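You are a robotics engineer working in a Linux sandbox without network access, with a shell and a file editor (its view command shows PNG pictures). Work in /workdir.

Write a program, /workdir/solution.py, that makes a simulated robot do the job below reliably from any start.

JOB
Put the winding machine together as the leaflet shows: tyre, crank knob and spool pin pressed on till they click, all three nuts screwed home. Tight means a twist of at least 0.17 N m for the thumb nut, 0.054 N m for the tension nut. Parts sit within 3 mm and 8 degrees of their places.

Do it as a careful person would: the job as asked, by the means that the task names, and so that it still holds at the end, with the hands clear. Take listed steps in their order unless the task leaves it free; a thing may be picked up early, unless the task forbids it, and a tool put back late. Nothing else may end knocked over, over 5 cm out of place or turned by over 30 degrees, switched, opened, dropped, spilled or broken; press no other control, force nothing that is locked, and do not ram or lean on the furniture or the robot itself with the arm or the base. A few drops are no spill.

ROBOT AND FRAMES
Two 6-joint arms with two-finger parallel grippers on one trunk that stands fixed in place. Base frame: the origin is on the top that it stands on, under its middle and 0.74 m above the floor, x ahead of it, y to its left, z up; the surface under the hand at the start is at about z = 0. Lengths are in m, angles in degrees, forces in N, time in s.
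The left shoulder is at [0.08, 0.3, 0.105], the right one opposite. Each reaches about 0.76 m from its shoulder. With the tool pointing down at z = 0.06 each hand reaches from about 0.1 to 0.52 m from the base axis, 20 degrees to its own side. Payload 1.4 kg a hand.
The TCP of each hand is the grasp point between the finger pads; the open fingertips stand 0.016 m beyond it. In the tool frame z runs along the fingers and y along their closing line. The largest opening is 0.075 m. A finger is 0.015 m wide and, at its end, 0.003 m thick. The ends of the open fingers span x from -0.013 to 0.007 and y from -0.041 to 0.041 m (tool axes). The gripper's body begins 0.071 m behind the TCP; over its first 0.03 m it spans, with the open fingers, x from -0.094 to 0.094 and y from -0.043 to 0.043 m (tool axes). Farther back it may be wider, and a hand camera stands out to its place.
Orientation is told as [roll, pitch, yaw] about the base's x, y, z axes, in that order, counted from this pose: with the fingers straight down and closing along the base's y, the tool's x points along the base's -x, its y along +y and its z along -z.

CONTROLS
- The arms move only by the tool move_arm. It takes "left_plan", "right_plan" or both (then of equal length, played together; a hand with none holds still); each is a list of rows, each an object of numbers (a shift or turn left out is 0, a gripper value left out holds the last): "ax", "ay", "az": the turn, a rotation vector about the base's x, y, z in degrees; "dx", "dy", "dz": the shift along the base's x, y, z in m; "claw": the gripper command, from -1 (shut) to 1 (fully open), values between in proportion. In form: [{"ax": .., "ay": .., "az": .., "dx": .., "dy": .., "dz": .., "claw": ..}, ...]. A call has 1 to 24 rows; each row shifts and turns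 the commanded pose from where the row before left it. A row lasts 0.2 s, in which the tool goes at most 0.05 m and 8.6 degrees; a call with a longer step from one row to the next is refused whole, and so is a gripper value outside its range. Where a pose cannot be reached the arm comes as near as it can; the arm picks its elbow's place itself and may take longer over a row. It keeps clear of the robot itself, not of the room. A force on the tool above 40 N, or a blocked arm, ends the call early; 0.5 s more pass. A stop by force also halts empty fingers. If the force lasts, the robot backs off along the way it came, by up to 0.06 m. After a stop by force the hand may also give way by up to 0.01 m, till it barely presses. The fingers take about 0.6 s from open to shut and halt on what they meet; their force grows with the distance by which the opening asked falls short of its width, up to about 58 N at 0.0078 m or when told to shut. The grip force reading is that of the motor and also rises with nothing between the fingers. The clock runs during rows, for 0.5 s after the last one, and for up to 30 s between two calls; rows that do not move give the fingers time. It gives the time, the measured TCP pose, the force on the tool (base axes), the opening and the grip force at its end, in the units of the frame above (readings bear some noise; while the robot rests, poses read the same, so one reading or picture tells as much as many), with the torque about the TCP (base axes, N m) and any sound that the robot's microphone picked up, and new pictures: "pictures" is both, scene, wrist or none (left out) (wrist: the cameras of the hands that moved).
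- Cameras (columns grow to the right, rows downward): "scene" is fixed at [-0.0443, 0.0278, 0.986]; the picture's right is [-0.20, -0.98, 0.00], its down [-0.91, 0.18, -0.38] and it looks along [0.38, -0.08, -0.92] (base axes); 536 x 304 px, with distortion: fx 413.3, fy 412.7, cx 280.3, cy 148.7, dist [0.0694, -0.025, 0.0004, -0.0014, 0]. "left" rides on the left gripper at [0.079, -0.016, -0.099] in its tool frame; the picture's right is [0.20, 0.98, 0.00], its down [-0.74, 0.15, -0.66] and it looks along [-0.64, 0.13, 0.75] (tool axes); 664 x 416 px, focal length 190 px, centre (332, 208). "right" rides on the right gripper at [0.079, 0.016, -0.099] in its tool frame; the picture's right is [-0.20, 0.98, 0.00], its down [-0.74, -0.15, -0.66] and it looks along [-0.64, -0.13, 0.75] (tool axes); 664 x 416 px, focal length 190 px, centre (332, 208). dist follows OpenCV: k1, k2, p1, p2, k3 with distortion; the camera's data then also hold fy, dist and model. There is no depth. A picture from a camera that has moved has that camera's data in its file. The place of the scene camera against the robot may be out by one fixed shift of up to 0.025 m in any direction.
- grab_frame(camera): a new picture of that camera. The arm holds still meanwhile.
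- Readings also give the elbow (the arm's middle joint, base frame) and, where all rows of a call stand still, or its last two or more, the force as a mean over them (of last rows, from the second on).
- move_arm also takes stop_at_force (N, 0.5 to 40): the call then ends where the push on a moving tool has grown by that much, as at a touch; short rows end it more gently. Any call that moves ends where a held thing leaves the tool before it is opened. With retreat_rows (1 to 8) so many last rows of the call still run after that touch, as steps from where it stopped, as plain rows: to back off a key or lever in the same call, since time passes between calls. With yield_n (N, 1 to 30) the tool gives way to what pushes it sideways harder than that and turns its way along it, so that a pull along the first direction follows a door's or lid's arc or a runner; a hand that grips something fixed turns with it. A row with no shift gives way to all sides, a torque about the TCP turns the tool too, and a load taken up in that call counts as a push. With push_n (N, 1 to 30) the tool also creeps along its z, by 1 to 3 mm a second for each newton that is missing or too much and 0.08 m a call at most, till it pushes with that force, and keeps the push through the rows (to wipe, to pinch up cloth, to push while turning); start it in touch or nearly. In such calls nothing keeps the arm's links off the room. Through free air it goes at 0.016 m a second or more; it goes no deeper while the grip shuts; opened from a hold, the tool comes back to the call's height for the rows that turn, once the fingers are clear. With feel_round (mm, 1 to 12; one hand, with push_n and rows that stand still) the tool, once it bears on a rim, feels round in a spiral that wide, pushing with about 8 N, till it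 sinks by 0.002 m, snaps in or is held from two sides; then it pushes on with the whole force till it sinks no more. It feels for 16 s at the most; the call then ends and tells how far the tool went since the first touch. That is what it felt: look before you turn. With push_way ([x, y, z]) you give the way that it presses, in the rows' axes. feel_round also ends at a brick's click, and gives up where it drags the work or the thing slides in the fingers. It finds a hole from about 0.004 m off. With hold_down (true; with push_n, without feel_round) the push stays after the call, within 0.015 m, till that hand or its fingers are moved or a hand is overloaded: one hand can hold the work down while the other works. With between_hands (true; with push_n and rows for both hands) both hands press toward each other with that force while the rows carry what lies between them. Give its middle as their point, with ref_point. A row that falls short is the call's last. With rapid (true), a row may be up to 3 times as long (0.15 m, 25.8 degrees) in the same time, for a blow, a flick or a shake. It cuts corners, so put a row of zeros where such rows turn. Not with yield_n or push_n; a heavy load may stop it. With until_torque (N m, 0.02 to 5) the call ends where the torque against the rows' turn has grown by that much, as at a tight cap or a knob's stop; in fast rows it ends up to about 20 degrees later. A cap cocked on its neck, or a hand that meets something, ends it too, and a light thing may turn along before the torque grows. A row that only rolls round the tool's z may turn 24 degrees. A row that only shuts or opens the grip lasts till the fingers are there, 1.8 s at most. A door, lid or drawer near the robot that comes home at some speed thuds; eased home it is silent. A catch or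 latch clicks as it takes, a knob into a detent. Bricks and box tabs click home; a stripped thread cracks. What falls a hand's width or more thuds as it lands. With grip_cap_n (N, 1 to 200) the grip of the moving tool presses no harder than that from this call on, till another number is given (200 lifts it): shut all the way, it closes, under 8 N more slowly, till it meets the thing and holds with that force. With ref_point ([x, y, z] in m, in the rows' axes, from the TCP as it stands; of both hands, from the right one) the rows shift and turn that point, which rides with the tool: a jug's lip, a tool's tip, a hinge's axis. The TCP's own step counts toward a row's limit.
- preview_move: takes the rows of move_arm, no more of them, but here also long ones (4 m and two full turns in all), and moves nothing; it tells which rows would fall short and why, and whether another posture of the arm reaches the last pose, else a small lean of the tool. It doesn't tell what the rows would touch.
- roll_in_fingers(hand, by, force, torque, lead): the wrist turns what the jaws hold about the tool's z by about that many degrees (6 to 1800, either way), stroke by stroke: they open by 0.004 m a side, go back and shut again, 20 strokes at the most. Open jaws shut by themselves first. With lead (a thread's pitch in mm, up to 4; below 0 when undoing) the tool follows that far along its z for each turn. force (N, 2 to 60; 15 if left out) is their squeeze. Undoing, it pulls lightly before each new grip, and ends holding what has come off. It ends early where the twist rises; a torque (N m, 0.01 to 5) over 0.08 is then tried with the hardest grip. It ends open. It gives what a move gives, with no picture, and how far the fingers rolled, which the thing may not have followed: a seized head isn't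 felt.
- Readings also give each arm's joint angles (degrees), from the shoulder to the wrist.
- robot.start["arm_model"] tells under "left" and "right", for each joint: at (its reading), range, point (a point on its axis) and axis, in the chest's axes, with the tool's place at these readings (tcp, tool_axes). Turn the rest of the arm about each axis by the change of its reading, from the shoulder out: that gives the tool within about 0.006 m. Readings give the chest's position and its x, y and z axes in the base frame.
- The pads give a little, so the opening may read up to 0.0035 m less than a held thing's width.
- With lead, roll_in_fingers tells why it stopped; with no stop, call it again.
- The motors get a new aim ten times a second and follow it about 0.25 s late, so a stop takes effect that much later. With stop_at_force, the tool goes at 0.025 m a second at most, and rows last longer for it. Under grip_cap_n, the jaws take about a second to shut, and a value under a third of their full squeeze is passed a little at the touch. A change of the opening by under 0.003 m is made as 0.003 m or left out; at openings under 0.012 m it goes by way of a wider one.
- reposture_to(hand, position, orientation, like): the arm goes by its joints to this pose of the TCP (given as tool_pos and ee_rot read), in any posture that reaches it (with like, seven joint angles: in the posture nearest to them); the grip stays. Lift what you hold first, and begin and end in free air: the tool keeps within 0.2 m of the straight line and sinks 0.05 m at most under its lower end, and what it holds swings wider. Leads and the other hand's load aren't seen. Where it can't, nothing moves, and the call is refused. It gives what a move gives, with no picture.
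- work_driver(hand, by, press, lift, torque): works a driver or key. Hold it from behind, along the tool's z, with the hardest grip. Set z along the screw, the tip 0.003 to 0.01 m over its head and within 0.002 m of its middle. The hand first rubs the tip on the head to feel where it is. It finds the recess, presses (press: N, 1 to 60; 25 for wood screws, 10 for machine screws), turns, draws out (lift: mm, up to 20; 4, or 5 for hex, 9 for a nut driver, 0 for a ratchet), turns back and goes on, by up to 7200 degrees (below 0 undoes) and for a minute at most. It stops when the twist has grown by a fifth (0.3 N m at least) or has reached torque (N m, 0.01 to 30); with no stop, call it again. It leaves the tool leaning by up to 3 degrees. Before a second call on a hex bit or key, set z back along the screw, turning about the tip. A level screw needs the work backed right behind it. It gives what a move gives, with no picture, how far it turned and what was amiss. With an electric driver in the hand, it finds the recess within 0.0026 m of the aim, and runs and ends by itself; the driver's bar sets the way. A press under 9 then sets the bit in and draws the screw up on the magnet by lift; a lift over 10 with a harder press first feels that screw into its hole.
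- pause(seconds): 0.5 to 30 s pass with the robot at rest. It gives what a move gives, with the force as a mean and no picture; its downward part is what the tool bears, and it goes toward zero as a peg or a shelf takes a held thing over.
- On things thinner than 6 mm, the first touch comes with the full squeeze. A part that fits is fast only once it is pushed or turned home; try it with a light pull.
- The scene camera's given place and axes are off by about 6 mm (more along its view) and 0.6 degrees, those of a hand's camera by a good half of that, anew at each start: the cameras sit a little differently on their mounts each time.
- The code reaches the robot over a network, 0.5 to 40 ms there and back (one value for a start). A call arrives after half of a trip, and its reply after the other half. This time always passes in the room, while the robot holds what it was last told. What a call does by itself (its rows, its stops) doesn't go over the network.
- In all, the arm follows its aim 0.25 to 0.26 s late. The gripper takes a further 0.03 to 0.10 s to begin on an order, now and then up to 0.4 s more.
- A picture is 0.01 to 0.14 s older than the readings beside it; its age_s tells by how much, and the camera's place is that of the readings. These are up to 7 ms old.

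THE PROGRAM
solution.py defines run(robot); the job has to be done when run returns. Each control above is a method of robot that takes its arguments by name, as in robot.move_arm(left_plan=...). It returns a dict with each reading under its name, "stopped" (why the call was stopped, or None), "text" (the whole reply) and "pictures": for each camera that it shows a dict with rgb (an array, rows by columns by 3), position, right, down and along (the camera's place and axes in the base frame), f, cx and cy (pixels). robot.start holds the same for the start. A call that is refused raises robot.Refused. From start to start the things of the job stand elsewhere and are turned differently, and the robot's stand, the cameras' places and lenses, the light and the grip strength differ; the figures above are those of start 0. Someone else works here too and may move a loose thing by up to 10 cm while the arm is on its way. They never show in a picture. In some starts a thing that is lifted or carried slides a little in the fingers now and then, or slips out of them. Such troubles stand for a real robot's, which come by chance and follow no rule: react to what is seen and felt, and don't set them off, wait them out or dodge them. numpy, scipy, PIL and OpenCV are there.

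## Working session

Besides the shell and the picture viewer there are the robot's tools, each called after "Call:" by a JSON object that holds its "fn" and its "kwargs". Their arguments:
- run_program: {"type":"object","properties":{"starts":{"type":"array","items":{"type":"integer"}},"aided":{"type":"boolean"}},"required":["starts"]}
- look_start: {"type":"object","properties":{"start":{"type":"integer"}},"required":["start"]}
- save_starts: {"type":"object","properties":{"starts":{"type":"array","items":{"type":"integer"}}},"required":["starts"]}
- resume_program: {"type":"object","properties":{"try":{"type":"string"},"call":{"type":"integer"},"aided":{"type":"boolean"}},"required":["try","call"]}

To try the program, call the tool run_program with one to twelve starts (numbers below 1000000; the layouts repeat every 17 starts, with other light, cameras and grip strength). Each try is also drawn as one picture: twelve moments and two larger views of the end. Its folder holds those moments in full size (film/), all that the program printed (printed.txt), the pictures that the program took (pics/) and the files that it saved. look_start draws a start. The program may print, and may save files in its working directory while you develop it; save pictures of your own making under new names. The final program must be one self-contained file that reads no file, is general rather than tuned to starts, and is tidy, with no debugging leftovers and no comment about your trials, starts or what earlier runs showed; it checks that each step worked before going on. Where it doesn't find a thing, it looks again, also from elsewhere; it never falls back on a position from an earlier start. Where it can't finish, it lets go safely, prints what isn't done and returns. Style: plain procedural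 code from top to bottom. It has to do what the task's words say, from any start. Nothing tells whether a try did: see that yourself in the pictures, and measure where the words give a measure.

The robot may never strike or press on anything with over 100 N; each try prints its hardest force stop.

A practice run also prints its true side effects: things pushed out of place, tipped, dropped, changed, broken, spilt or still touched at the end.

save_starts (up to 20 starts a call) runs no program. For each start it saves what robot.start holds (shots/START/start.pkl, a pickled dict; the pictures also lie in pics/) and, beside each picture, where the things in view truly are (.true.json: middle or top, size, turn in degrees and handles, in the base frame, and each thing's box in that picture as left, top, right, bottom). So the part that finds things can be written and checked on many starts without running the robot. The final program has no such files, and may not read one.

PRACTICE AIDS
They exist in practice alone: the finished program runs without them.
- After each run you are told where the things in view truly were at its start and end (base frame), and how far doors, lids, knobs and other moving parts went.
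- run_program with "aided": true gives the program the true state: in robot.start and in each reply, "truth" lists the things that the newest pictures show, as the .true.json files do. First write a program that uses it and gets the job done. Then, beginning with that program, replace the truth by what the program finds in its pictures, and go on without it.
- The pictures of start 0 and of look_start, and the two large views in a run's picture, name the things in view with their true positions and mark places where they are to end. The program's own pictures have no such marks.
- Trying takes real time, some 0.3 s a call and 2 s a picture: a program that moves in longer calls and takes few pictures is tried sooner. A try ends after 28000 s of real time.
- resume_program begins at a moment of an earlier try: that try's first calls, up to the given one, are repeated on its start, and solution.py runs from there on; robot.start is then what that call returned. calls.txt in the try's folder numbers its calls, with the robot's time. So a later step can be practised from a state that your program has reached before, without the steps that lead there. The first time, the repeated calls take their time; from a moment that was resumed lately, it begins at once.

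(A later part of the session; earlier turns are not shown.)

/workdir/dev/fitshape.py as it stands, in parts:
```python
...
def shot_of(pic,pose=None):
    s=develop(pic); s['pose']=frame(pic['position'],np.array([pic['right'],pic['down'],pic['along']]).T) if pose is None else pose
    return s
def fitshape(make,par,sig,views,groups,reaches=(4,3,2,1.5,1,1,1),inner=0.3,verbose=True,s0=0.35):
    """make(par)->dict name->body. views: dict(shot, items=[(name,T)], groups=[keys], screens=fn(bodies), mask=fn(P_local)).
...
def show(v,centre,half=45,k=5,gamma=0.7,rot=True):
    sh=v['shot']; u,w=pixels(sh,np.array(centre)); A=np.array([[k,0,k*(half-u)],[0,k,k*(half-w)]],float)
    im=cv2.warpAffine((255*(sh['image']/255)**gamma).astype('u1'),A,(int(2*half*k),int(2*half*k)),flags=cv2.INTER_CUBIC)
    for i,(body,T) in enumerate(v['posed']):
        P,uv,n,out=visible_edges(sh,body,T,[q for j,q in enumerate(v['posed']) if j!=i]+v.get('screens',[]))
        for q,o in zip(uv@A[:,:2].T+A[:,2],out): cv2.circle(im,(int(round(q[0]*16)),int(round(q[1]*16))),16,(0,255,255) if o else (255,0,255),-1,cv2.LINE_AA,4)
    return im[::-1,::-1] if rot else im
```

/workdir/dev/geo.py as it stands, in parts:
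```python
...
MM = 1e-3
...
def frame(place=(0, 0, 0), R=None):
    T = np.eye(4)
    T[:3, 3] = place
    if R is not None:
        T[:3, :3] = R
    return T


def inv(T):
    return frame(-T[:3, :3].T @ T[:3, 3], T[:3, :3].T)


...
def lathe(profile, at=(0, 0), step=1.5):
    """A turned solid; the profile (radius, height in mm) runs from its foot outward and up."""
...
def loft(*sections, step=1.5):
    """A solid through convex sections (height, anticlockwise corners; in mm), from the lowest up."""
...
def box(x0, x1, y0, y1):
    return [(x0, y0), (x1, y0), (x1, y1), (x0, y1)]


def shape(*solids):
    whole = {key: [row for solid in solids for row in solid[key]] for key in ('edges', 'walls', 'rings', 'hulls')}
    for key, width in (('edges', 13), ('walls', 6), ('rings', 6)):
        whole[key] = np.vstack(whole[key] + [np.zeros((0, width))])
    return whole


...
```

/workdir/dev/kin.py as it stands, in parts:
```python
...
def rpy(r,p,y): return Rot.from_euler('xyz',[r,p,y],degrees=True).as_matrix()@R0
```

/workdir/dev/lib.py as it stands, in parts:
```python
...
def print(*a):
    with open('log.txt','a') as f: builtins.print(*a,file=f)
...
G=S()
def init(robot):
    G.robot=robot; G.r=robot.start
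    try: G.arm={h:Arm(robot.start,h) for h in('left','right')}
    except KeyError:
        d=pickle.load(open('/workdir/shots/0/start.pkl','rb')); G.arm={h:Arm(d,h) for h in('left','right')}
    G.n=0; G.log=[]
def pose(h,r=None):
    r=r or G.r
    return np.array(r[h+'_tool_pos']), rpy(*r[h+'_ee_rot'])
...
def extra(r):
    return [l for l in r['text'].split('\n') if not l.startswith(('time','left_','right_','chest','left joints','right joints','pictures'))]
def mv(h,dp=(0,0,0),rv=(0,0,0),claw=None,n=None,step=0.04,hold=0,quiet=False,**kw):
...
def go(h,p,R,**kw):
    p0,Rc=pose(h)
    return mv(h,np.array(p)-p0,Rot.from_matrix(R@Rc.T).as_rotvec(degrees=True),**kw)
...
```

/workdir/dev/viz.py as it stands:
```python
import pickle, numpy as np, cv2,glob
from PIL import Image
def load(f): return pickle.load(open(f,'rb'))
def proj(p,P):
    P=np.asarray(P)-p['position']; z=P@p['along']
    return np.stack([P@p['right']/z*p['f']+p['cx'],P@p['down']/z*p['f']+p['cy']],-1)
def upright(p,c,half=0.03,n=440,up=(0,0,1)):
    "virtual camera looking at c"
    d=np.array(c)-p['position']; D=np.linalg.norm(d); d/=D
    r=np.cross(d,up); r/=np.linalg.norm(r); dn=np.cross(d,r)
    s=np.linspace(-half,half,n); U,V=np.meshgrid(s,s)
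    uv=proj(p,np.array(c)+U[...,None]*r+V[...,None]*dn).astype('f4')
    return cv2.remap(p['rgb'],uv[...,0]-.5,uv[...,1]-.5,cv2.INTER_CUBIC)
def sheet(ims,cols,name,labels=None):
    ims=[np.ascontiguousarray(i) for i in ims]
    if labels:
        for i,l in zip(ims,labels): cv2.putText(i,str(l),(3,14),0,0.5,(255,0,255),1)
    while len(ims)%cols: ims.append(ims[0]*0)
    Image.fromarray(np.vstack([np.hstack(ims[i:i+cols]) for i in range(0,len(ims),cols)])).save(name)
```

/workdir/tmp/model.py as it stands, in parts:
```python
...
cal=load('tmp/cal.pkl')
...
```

View /workdir/tmp/a.png

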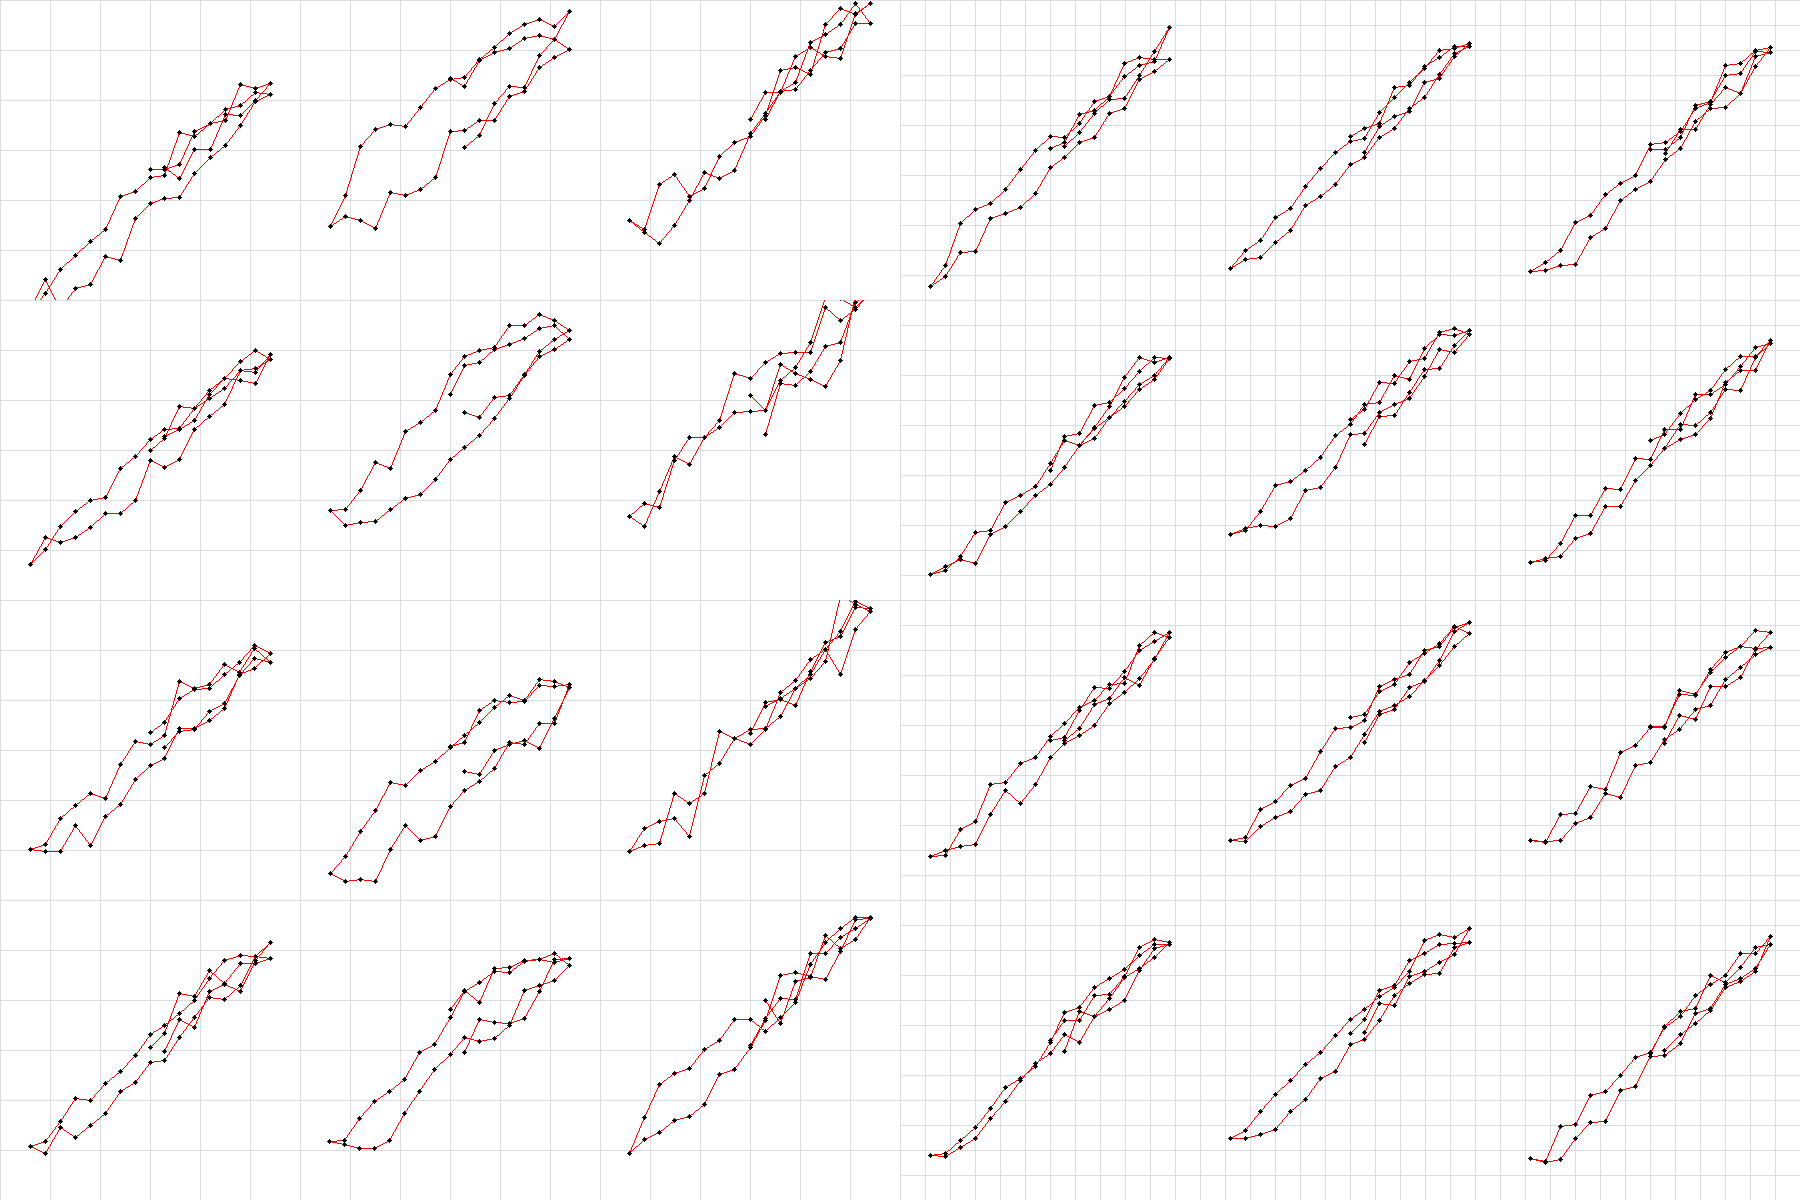

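```bash
cd /workdir; cat > solution.py <<'E'
import sys; sys.path.insert(0,'/workdir/dev')
from lib import *
np.set_printoptions(precision=1,suppress=True,linewidth=170)
def run(robot):
    init(robot); h='left'; s=1
    go(h,[0.25,0.05,0.13],rpy(0,0,-50*s)); go(h,[0.25,0.05,0.115],rpy(0,0,-50*s))
    def trial(name,n,f):
        out=[];t=G.r['time']
        for i in range(n):
            p=pose(h)[0]; f(); out.append((pose(h)[0]-p)*1e3)
        print(name,'%.1fs'%((G.r['time']-t)/n),*[o for o in out])
    def pause(): G.r=robot.pause(seconds=0.5)
    trial('zero',6,lambda:mv(h,quiet=True))
    trial('pause',3,pause)
    trial('tiny',8,lambda:mv(h,(0,0,-0.0001),quiet=True))
    trial('zero',4,lambda:mv(h,quiet=True))
    for name,kw in(('1row',{}),('6rows',dict(n=6)),('hold',dict(hold=4)),('stopf',dict(stop_at_force=15)),('yield',dict(yield_n=3))):
        trial(name,8,lambda:mv(h,(0,0,-0.004),quiet=True,**kw))
        go(h,[0.25,0.05,0.125],rpy(0,0,-50*s),quiet=True); go(h,[0.25,0.05,0.115],rpy(0,0,-50*s),quiet=True)
    trial('push',5,lambda:mv(h,quiet=True,push_n=5)); print(extra(G.r))
    go(h,[0.25,0.05,0.125],rpy(0,0,-50*s),quiet=True); go(h,[0.25,0.05,0.115],rpy(0,0,-50*s),quiet=True)
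    for k in range(3):
        out=[]
        tgt=np.array([0.25+0.003*k,0.05-0.002*k,0.11])
        for i in range(8):
            go(h,tgt,rpy(0,0,-50),quiet=True); out.append((pose(h)[0]-tgt)*1e3)
        print('servo',*out)
E
```

```text
(no output)
```

Call:
{"fn": "run_program", "kwargs": {"starts": [5], "aided": true}}

```text
start 5: the program ran to its end; ended at 92 s after 104 calls; force stops 0; side effects: none; picture: runs/009_start5/film.png
truly, at the start (base frame, m): winding machine base middle [0.289, -0.004, 0.027], turned 1.0 degrees; winder spindle middle [0.267, 0.238, 0.029], turned 157.0 degrees; drive wheel middle [0.344, -0.18, 0.029], turned -87.0 degrees; spacer middle [0.339, -0.293, 0.016], turned 83.0 degrees; spacer middle [0.262, -0.321, 0.016], turned 92.0 degrees; bearing bar middle [0.427, -0.23, 0.017], turned -87.0 degrees; crank arm middle [0.264, -0.182, 0.016], turned -87.0 degrees; steel bobbin middle [0.309, 0.251, 0.012], turned -163.0 degrees; tension disc middle [0.347, 0.312, 0.016], turned -90.0 degrees; tension disc middle [0.347, 0.25, 0.016], turned -90.0 degrees; winder spool middle [0.403, 0.311, 0.028], turned 162.0 degrees; rubber tyre middle [0.14, 0.257, 0.005], turned -83.0 degrees; thumb nut middle [0.279, -0.259, 0.013], turned -87.0 degrees; thumb nut middle [0.313, -0.331, 0.013], turned -6.0 degrees; crank knob middle [0.264, 0.312, 0.014], turned 144.0 degrees; tension nut middle [0.437, 0.198, 0.013], turned -73.0 degrees
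truly, at the end (base frame, m): winding machine base middle [0.289, -0.004, 0.027], turned 1.0 degrees; drive wheel middle [0.344, -0.18, 0.029], turned -87.0 degrees; spacer middle [0.339, -0.293, 0.016], turned 83.0 degrees; spacer middle [0.262, -0.321, 0.016], turned 92.0 degrees; bearing bar middle [0.427, -0.23, 0.017], turned -87.0 degrees; crank arm middle [0.264, -0.182, 0.016], turned -87.0 degrees; steel bobbin middle [0.309, 0.251, 0.012], turned -163.0 degrees; tension disc middle [0.347, 0.312, 0.016], turned -90.0 degrees; tension disc middle [0.347, 0.25, 0.016], turned -90.0 degrees; winder spool middle [0.403, 0.311, 0.028], turned 162.0 degrees; thumb nut middle [0.279, -0.259, 0.013], turned -87.0 degrees; thumb nut middle [0.313, -0.331, 0.013], turned -6.0 degrees; tension nut middle [0.437, 0.198, 0.013], turned -73.0 degrees; spool pin middle [0.407, 0.248, 0.013], turned 31.0 degrees; wheel tray middle [0.342, -0.235, 0.007], turned -87.0 degrees; spindle tray middle [0.347, 0.25, 0.009], turned -90.0 degrees
```

```bash
cd /workdir; cat runs/009_start5/log.txt
```

```text
MV [-0.1 -0.2  0. ] [ -0.4  -1.3 -50. ] l t2.1 p[0.2496, 0.0498, 0.1297] r[-0.1, -0.2, -49.8] F[-5.6, 6.7, -4.0] T[-0.07, -0.07, 0.01] w0.0750 g0.0  []
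MV [ 0.  0. -0.] [ 0.2  0.1 -0.2] l t2.9 p[0.2489, 0.0486, 0.1175] r[-0.1, 0.1, -50.3] F[2.7, -2.1, 2.6] T[0.05, 0.04, -0.03] w0.0750 g0.1  []
zero 0.7s [0.6 0.5 0.1] [0. 0. 0.] [0. 0. 0.] [-0.1  0.   0. ] [ 0.   0.  -0.1] [0.  0.1 0. ]
pause 1.0s [0. 0. 0.] [0. 0. 0.] [0. 0. 0.]
tiny 0.7s [ 0.   0.  -0.1] [0. 0. 0.] [0. 0. 0.] [0. 0. 0.] [ 0.4  0.2 -0.3] [0.1 0.1 0.1] [ 0.   0.  -0.1] [0.  0.1 0. ]
zero 0.7s [0. 0. 0.] [0. 0. 0.] [0. 0. 0.] [-0.1  0.  -0.1]
1row 0.7s [ 0.8 -0.4 -4.3] [-0.3 -0.7 -3.9] [-0.6 -0.4 -4.6] [-0.1  1.7 -4.4] [ 1.3 -0.8 -3.1] [-0.1  0.4 -4. ] [-0.4  0.1 -3.2] [-0.1  0.3 -4.9]
6rows 1.7s [ 0.   1.3 -4.2] [-0.4 -0.5 -3.5] [-0.2  0.2 -4.4] [ 0.3 -0.6 -2.8] [-0.3 -0.7 -4.2] [ 0.4  0.9 -3.9] [-0.3 -0.2 -4.1] [-0.4  1.  -4. ]
hold 1.5s [ 0.2 -0.5 -2.8] [ 0.4 -1.  -1.9] [-0.3  0.4 -4.1] [ 0.2 -0.1 -3.9] [-0.6  0.4 -4. ] [ 0.2 -0.6 -3.9] [-0.6  1.  -4.5] [ 0.2 -0.2 -3.8]
stopf 0.7s [ 0.4 -0.6 -4.1] [-0.4  0.  -3.6] [ 0.5 -0.4 -3.9] [ 0.3 -0.6 -4.3] [ 0.3  0.6 -3.4] [-1.   0.7 -4.8] [ 0.5  0.3 -3.9] [-0.8 -1.  -3.6]
yield 0.7s [-0.2 -0.2 -3.9] [ 0.   0.3 -3.9] [-0.3  0.2 -3.9] [ 0.3 -0.2 -3.8] [ 0.3 -0.1 -3.6] [-0.5  0.9 -5.1] [-0.5 -1.5 -2.7] [-0.2  0.1 -4.3]
push 0.7s [ 0.6  0.6 -1.5] [ 0.  -0.3 -2.5] [ 0.5 -0.2 -1.7] [-0.7  0.1 -2. ] [ 0.2  0.4 -2. ]
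[]
servo [-0.1 -0.3  1.7] [-0.9 -0.2 -1.5] [ 0.7  0.  -1.5] [-0.3  0.4 -1.4] [-0.1 -0.2  1.3] [ 0.4 -0.4  1.2] [ 0.  -0.3  0.1] [ 0.  -0.3  0.1]
servo [-1.8  1.1  0.8] [ 0.2 -1.3  0. ] [ 0.2  0.  -0.6] [-1.  -0.5 -2.2] [ 0.1  1.  -1.4] [ 1.4 -1.7  2. ] [-1.2 -0.3  1.4] [-0.4  1.7  0.4]
servo [-0.1  0.6 -0.8] [ 1.2 -1.3  0.7] [ 0.  -0.3  0.6] [-0.2 -0.3  0.5] [-0.4  0.1 -0.6] [ 0.   0.1 -2. ] [-0.4  0.8 -1.5] [ 0.7 -0.1  0.8]
```

```bash
cd /workdir
cat tmp/model.py; cat tmp/fitall.py; python - <<'E'
import pickle,glob,json
d=pickle.load(open('/workdir/tmp/cal.pkl','rb')); print(type(d),list(d)[:3] if isinstance(d,dict) else d[0].keys())
d=pickle.load(open('/workdir/tmp/side.pkl','rb')); print(type(d),list(d) if isinstance(d,dict) else d[0])
for s in range(17):
    T={}
    for f in glob.glob(f'/workdir/shots/{s}/pics/*.true.json'):
        for x in json.load(open(f))['things']:
            if 'tray' in x['name']: T[x['name']]=x
    print(s,[(k,x['centre'],x['size'],x['yaw']) for k,x in T.items()])
E
```

```text
import sys;sys.path.insert(0,'dev')
from viz import *; from kin import *
np.set_printoptions(precision=2,suppress=True,linewidth=200)
cal=load('tmp/cal.pkl')
def skew(v): return np.array([[0,-v[2],v[1]],[v[2],0,-v[0]],[-v[1],v[0],0]])
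def prep(s,h):
    arm=Arm(load(f'shots/{s}/start.pkl'),h); D=[]
    for o in cal[s]:
        if o['cam']!=h: continue
        q=np.radians(np.array(o['state'][h+'_joint angles'])[J]); p,R,P,A=arm.fk(q,True)
        Rt=o['Rp']@o['R'].T; pt=o['tp']-Rt@o['t']
        y=np.r_[pt-o['pc'],Rot.from_matrix(Rt@o['Rc'].T).as_rotvec()]
        Jq=np.vstack([np.cross(A,o['pc']-P).T,A.T])
        Jm=np.block([[o['Rc'],0*R],[0*R,o['Rc']]])
        Jp=np.zeros((6,3)); Jp[0,0]=Jp[1,1]=Jp[5,2]=1; Jp[:3,2]=np.cross([0,0,1],pt-o['tp'])
        com=[((P[1]+P[2])/2,1.1,2),((P[2]+P[3])/2,0.65,3),(P[4],0.45,4),(P[5],0.4,5),(p-0.11*R[:,2],0.7,6)]
        tau=np.array([sum(m*9.8*np.cross(c-P[i],[0,0,-1])@A[i] for c,m,k in com if k>i) for i in range(6)])
        W=np.kron(np.eye(2),Rt); H=W@o['H']@W.T
        F=np.r_[o['state'][h+'_force'],o['state'][h+'_ft_torque']]; tf=np.vstack([np.cross(A,p-P).T,A.T]).T@F
        D.append(dict(y=y,Jq=Jq,Jm=Jm,Jp=Jp,tau=tau,H=H,q=q,tf=tf,tag=o['tag'],lever=p-o['pc'],o=o))
    return D
def solve(D,feat,prior):
    X=[feat(d) for d in D]; n=X[0].shape[1]
    Ws=[np.linalg.inv(np.linalg.inv(d['H'])+d['Jq']@d['Jq'].T*np.radians(0.1)**2) for d in D]
    x=np.linalg.solve(sum(a.T@w@a for a,w in zip(X,Ws))+np.diag(1/np.array(prior)**2),sum(a.T@w@d['y'] for a,w,d in zip(X,Ws,D)))
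    return x,np.array([d['y']-a@x for a,d in zip(X,D)])
if __name__=='__main__':
  import PIL.ImageDraw as ID
  allr=[]
  for s in cal:
    for h in('left','right'):
        D=prep(s,h)
        x,r=solve(D,lambda d:np.c_[d['Jq'],d['Jm'],d['Jp']],[0.05]*6+[0.004]*3+[0.01]*3+[0.0004]*2+[0.005])
        rq=np.array([np.linalg.solve(d['Jq'],e) for d,e in zip(D,r)])
        print(s,h[0],'off',np.degrees(x[:6]),'mnt',x[6:9]*1e3,np.degrees(x[9:12]),'res',r[:,:3].std(0)*1e3,'rq',np.degrees(rq.std(0)))
        allr.append((D,rq))
  im=np.full((4*250,6*300,3),255,'u1')
  for D,rq in allr:
    for d,e in zip(D,rq):
        for i in range(6):
            for k,(v,sc,c0) in enumerate(((d['tau'][i],[1,12,12,2,1,1][i],0),(d['tf'][i],[6,8,6,1.5,1,0.4][i],0))):
                cv2.circle(im,(int(i*300+150+v/sc*150),int((k+2*(d['o']['cam']=='right'))*250+125-np.degrees(e[i])*120)),2,(0,0,200),-1)
  for i in range(6): cv2.line(im,(i*300,0),(i*300,1000),(0,0,0)); cv2.line(im,(i*300+150,0),(i*300+150,1000),(200,200,200))
  for i in range(4): cv2.line(im,(0,i*250),(1800,i*250),(0,0,0))
  Image.fromarray(im).save('tmp/a.png')
import sys;sys.path.insert(0,'dev')
from viz import *; from plate0 import *
out={}
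for s in (0,5,8,9,16,7):
  L=[]
  for f in sorted(glob.glob(f'runs/006_start{s}/s*.pkl')):
    r=load(f); p=r['pic']; b=[x for x in r['truth'] if x['name'].endswith('base')]
    if not b: continue
    b=b[0]; Rp=Rot.from_euler('z',b['yaw'],degrees=True).as_matrix(); tp=np.r_[b['centre'][:2],0]
    Rc=Rot.from_matrix(np.c_[p['right'],p['down'],p['along']]).as_matrix()
    o=fit(p['rgb'],Rc.T@Rp,Rc.T@(tp-p['position']))
    if o is None: print(f,'none'); continue
    o.update(f=f,cam=r['cam'],state=r['state'],Rc=Rc,pc=p['position'],Rp=Rp,tp=tp,tag=r['tag']); L.append(o)
    Rt=Rp@o['R'].T; pt=tp-Rt@o['t']; sd=np.sqrt(np.diag(np.linalg.inv(o['H'])))
    if s==0 and len(L)%2: print(f[-7:-4],r['cam'][0],len(o['e']),'%.2f'%np.median(abs(o['e'])),'sd %.2f %.2f'%(sd[:3].max()*1e3,np.degrees(sd[3:].max())),np.round((pt-p['position'])*1e3,1),np.round(Rot.from_matrix(Rt@Rc.T).as_rotvec(degrees=True),1))
  out[s]=L
pickle.dump(out,open('tmp/cal.pkl','wb'))
<class 'dict'> [0, 5, 8]
<class 'list'> ('runs/007_start5/s034.pkl', array([[ 0.66073018,  0.05529997,  0.74858369, -0.08160774],
       [ 0.74217685,  0.10106014, -0.66254084,  0.09873367],
       [-0.11229046,  0.99334222,  0.02573113,  0.06869153],
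       [ 0.        ,  0.        ,  0.        ,  1.        ]]))
0 []
1 []
2 []
3 []
4 []
5 []
6 []
7 []
8 []
9 []
10 []
11 []
12 []
13 []
14 [('wheel tray', [0.278, -0.339, 0.007], [0.23, 0.24, 0.013], -88.0)]
15 []
16 []
```

```bash
cd /workdir; cat > tmp/pl.py <<'E'
import sys;sys.path.insert(0,'dev')
from fitshape import *
np.set_printoptions(precision=2,suppress=True,linewidth=150)
rect=lambda a,b:box(-a,a,-b,b)
def make(p):
    T=p['T']; b=p['b']
    pin=lambda r,t,c,h:[(0,T),(r,T),(r,t-h),(r-c,t),(0,t)]
    return dict(b=shape(loft((0,rect(p['L'],p['W'])),(T-b,rect(p['L'],p['W'])),(T,rect(p['L']-b,p['W']-b)),step=3),
        lathe(pin(p['lr'],p['lt'],p['lc'],p['lh']),(p['ax'],p['ay'])),lathe(pin(p['lr'],p['lt'],p['lc'],p['lh']),(p['bx'],p['by'])),
        lathe(pin(p['pr'],p['pt'],p['pc'],p['ph']),(p['sx'],p['sy'])),lathe(pin(p['pr'],p['wt'],p['pc'],p['ph']),(p['wx'],p['wy'])),lathe(pin(p['ur'],p['ut'],p['uc'],p['uh']),(p['ux'],p['uy'])),
        lathe([(0,T),(p['cr'],T),(p['cr'],p['ct']),(p['br'],p['ct']),(p['br'],p['bt']),(p['tr'],p['bt']+1),(p['tr'],p['tt']-1.2),(p['tr']-1,p['tt']),(0,p['tt'])],(p['tx'],p['ty']))))
par=dict(L=102,W=66,T=10,b=0.8,lr=3,lt=53,lc=1.2,lh=2,ax=-72,ay=-22,bx=82,by=-22,pr=3,pt=26,wt=26,pc=1.3,ph=1.5,sx=-25.6,sy=-22,wx=26,wy=-22,ur=2.8,ut=18.7,uc=1.2,uh=1.3,ux=55,uy=42,cr=8,ct=18,br=3.5,bt=30,tr=2.4,tt=42,tx=-45,ty=38)
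sig={k:1 for k in par if k not in('L',)}; sig['b']=0.2
views=[];groups={}
def add(f,C):
    sh=shot_of(load(f)['pic'],C); sh.pop('edges'); groups[f]=dict(sig=np.r_[[0.003]*3,[0.02]*3],about=np.zeros(3))
    views.append(dict(shot=sh,items=[('b',np.eye(4))],groups=[f],f=f))
cal=load('tmp/cal.pkl')
for s in cal:
    L=sorted(cal[s],key=lambda o:np.linalg.norm(o['t']))[:16]
    for o in L: add(o['f'],inv(frame(o['t'],o['R'])))
n=len(views)
for f,C in load('tmp/side.pkl'): add(f,C); views[-1]['w']=2
fitshape(make,par,sig,views,groups,reaches=(2,1.5,1,1,1,1,1),inner=0.3)
print(len(views)-n)
ims=[]
for v in (views[n],views[n+2],views[-1],views[20]):
    for x,y,z in((-72,-22,38),(-25.6,-22,20),(26,-22,20),(82,-22,38),(-45,38,28),(55,42,14)): ims.append(show(v,(x*MM,y*MM,z*MM),40,4,1))
sheet(ims,6,'tmp/a.png')
E
time python tmp/pl.py
```

```text
2 med |e| 0.37 67321
1.5 med |e| 0.27 66220
1 med |e| 0.24 65114
1 med |e| 0.22 64994
1 med |e| 0.21 64889
1 med |e| 0.21 64889
1 med |e| 0.20 65182
W=65.99(0.01) T=10.91(0.03) b=0.12(0.01) lr=2.89(0.01) lt=54.09(0.08) lc=1.25(0.04) lh=5.35(0.20) ax=-72.28(0.02) ay=-22.11(0.02) bx=82.49(0.02) by=-21.97(0.02) pr=2.83(0.01) pt=27.30(0.06) wt=27.39(0.06) pc=0.75(0.03) ph=3.09(0.15) sx=-25.65(0.02) sy=-22.15(0.02) wx=26.28(0.02) wy=-22.06(0.02) ur=2.79(0.02) ut=19.20(0.07) uc=0.71(0.04) uh=2.43(0.23) ux=55.41(0.03) uy=42.27(0.02) cr=7.83(0.01) ct=18.85(0.04) br=3.42(0.01) bt=31.29(0.09) tr=2.41(0.01) tt=42.62(0.06) tx=-45.18(0.02) ty=38.22(0.01)
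8
real	0m42.919s
user	1m19.369s
sys	0m0.946s
```

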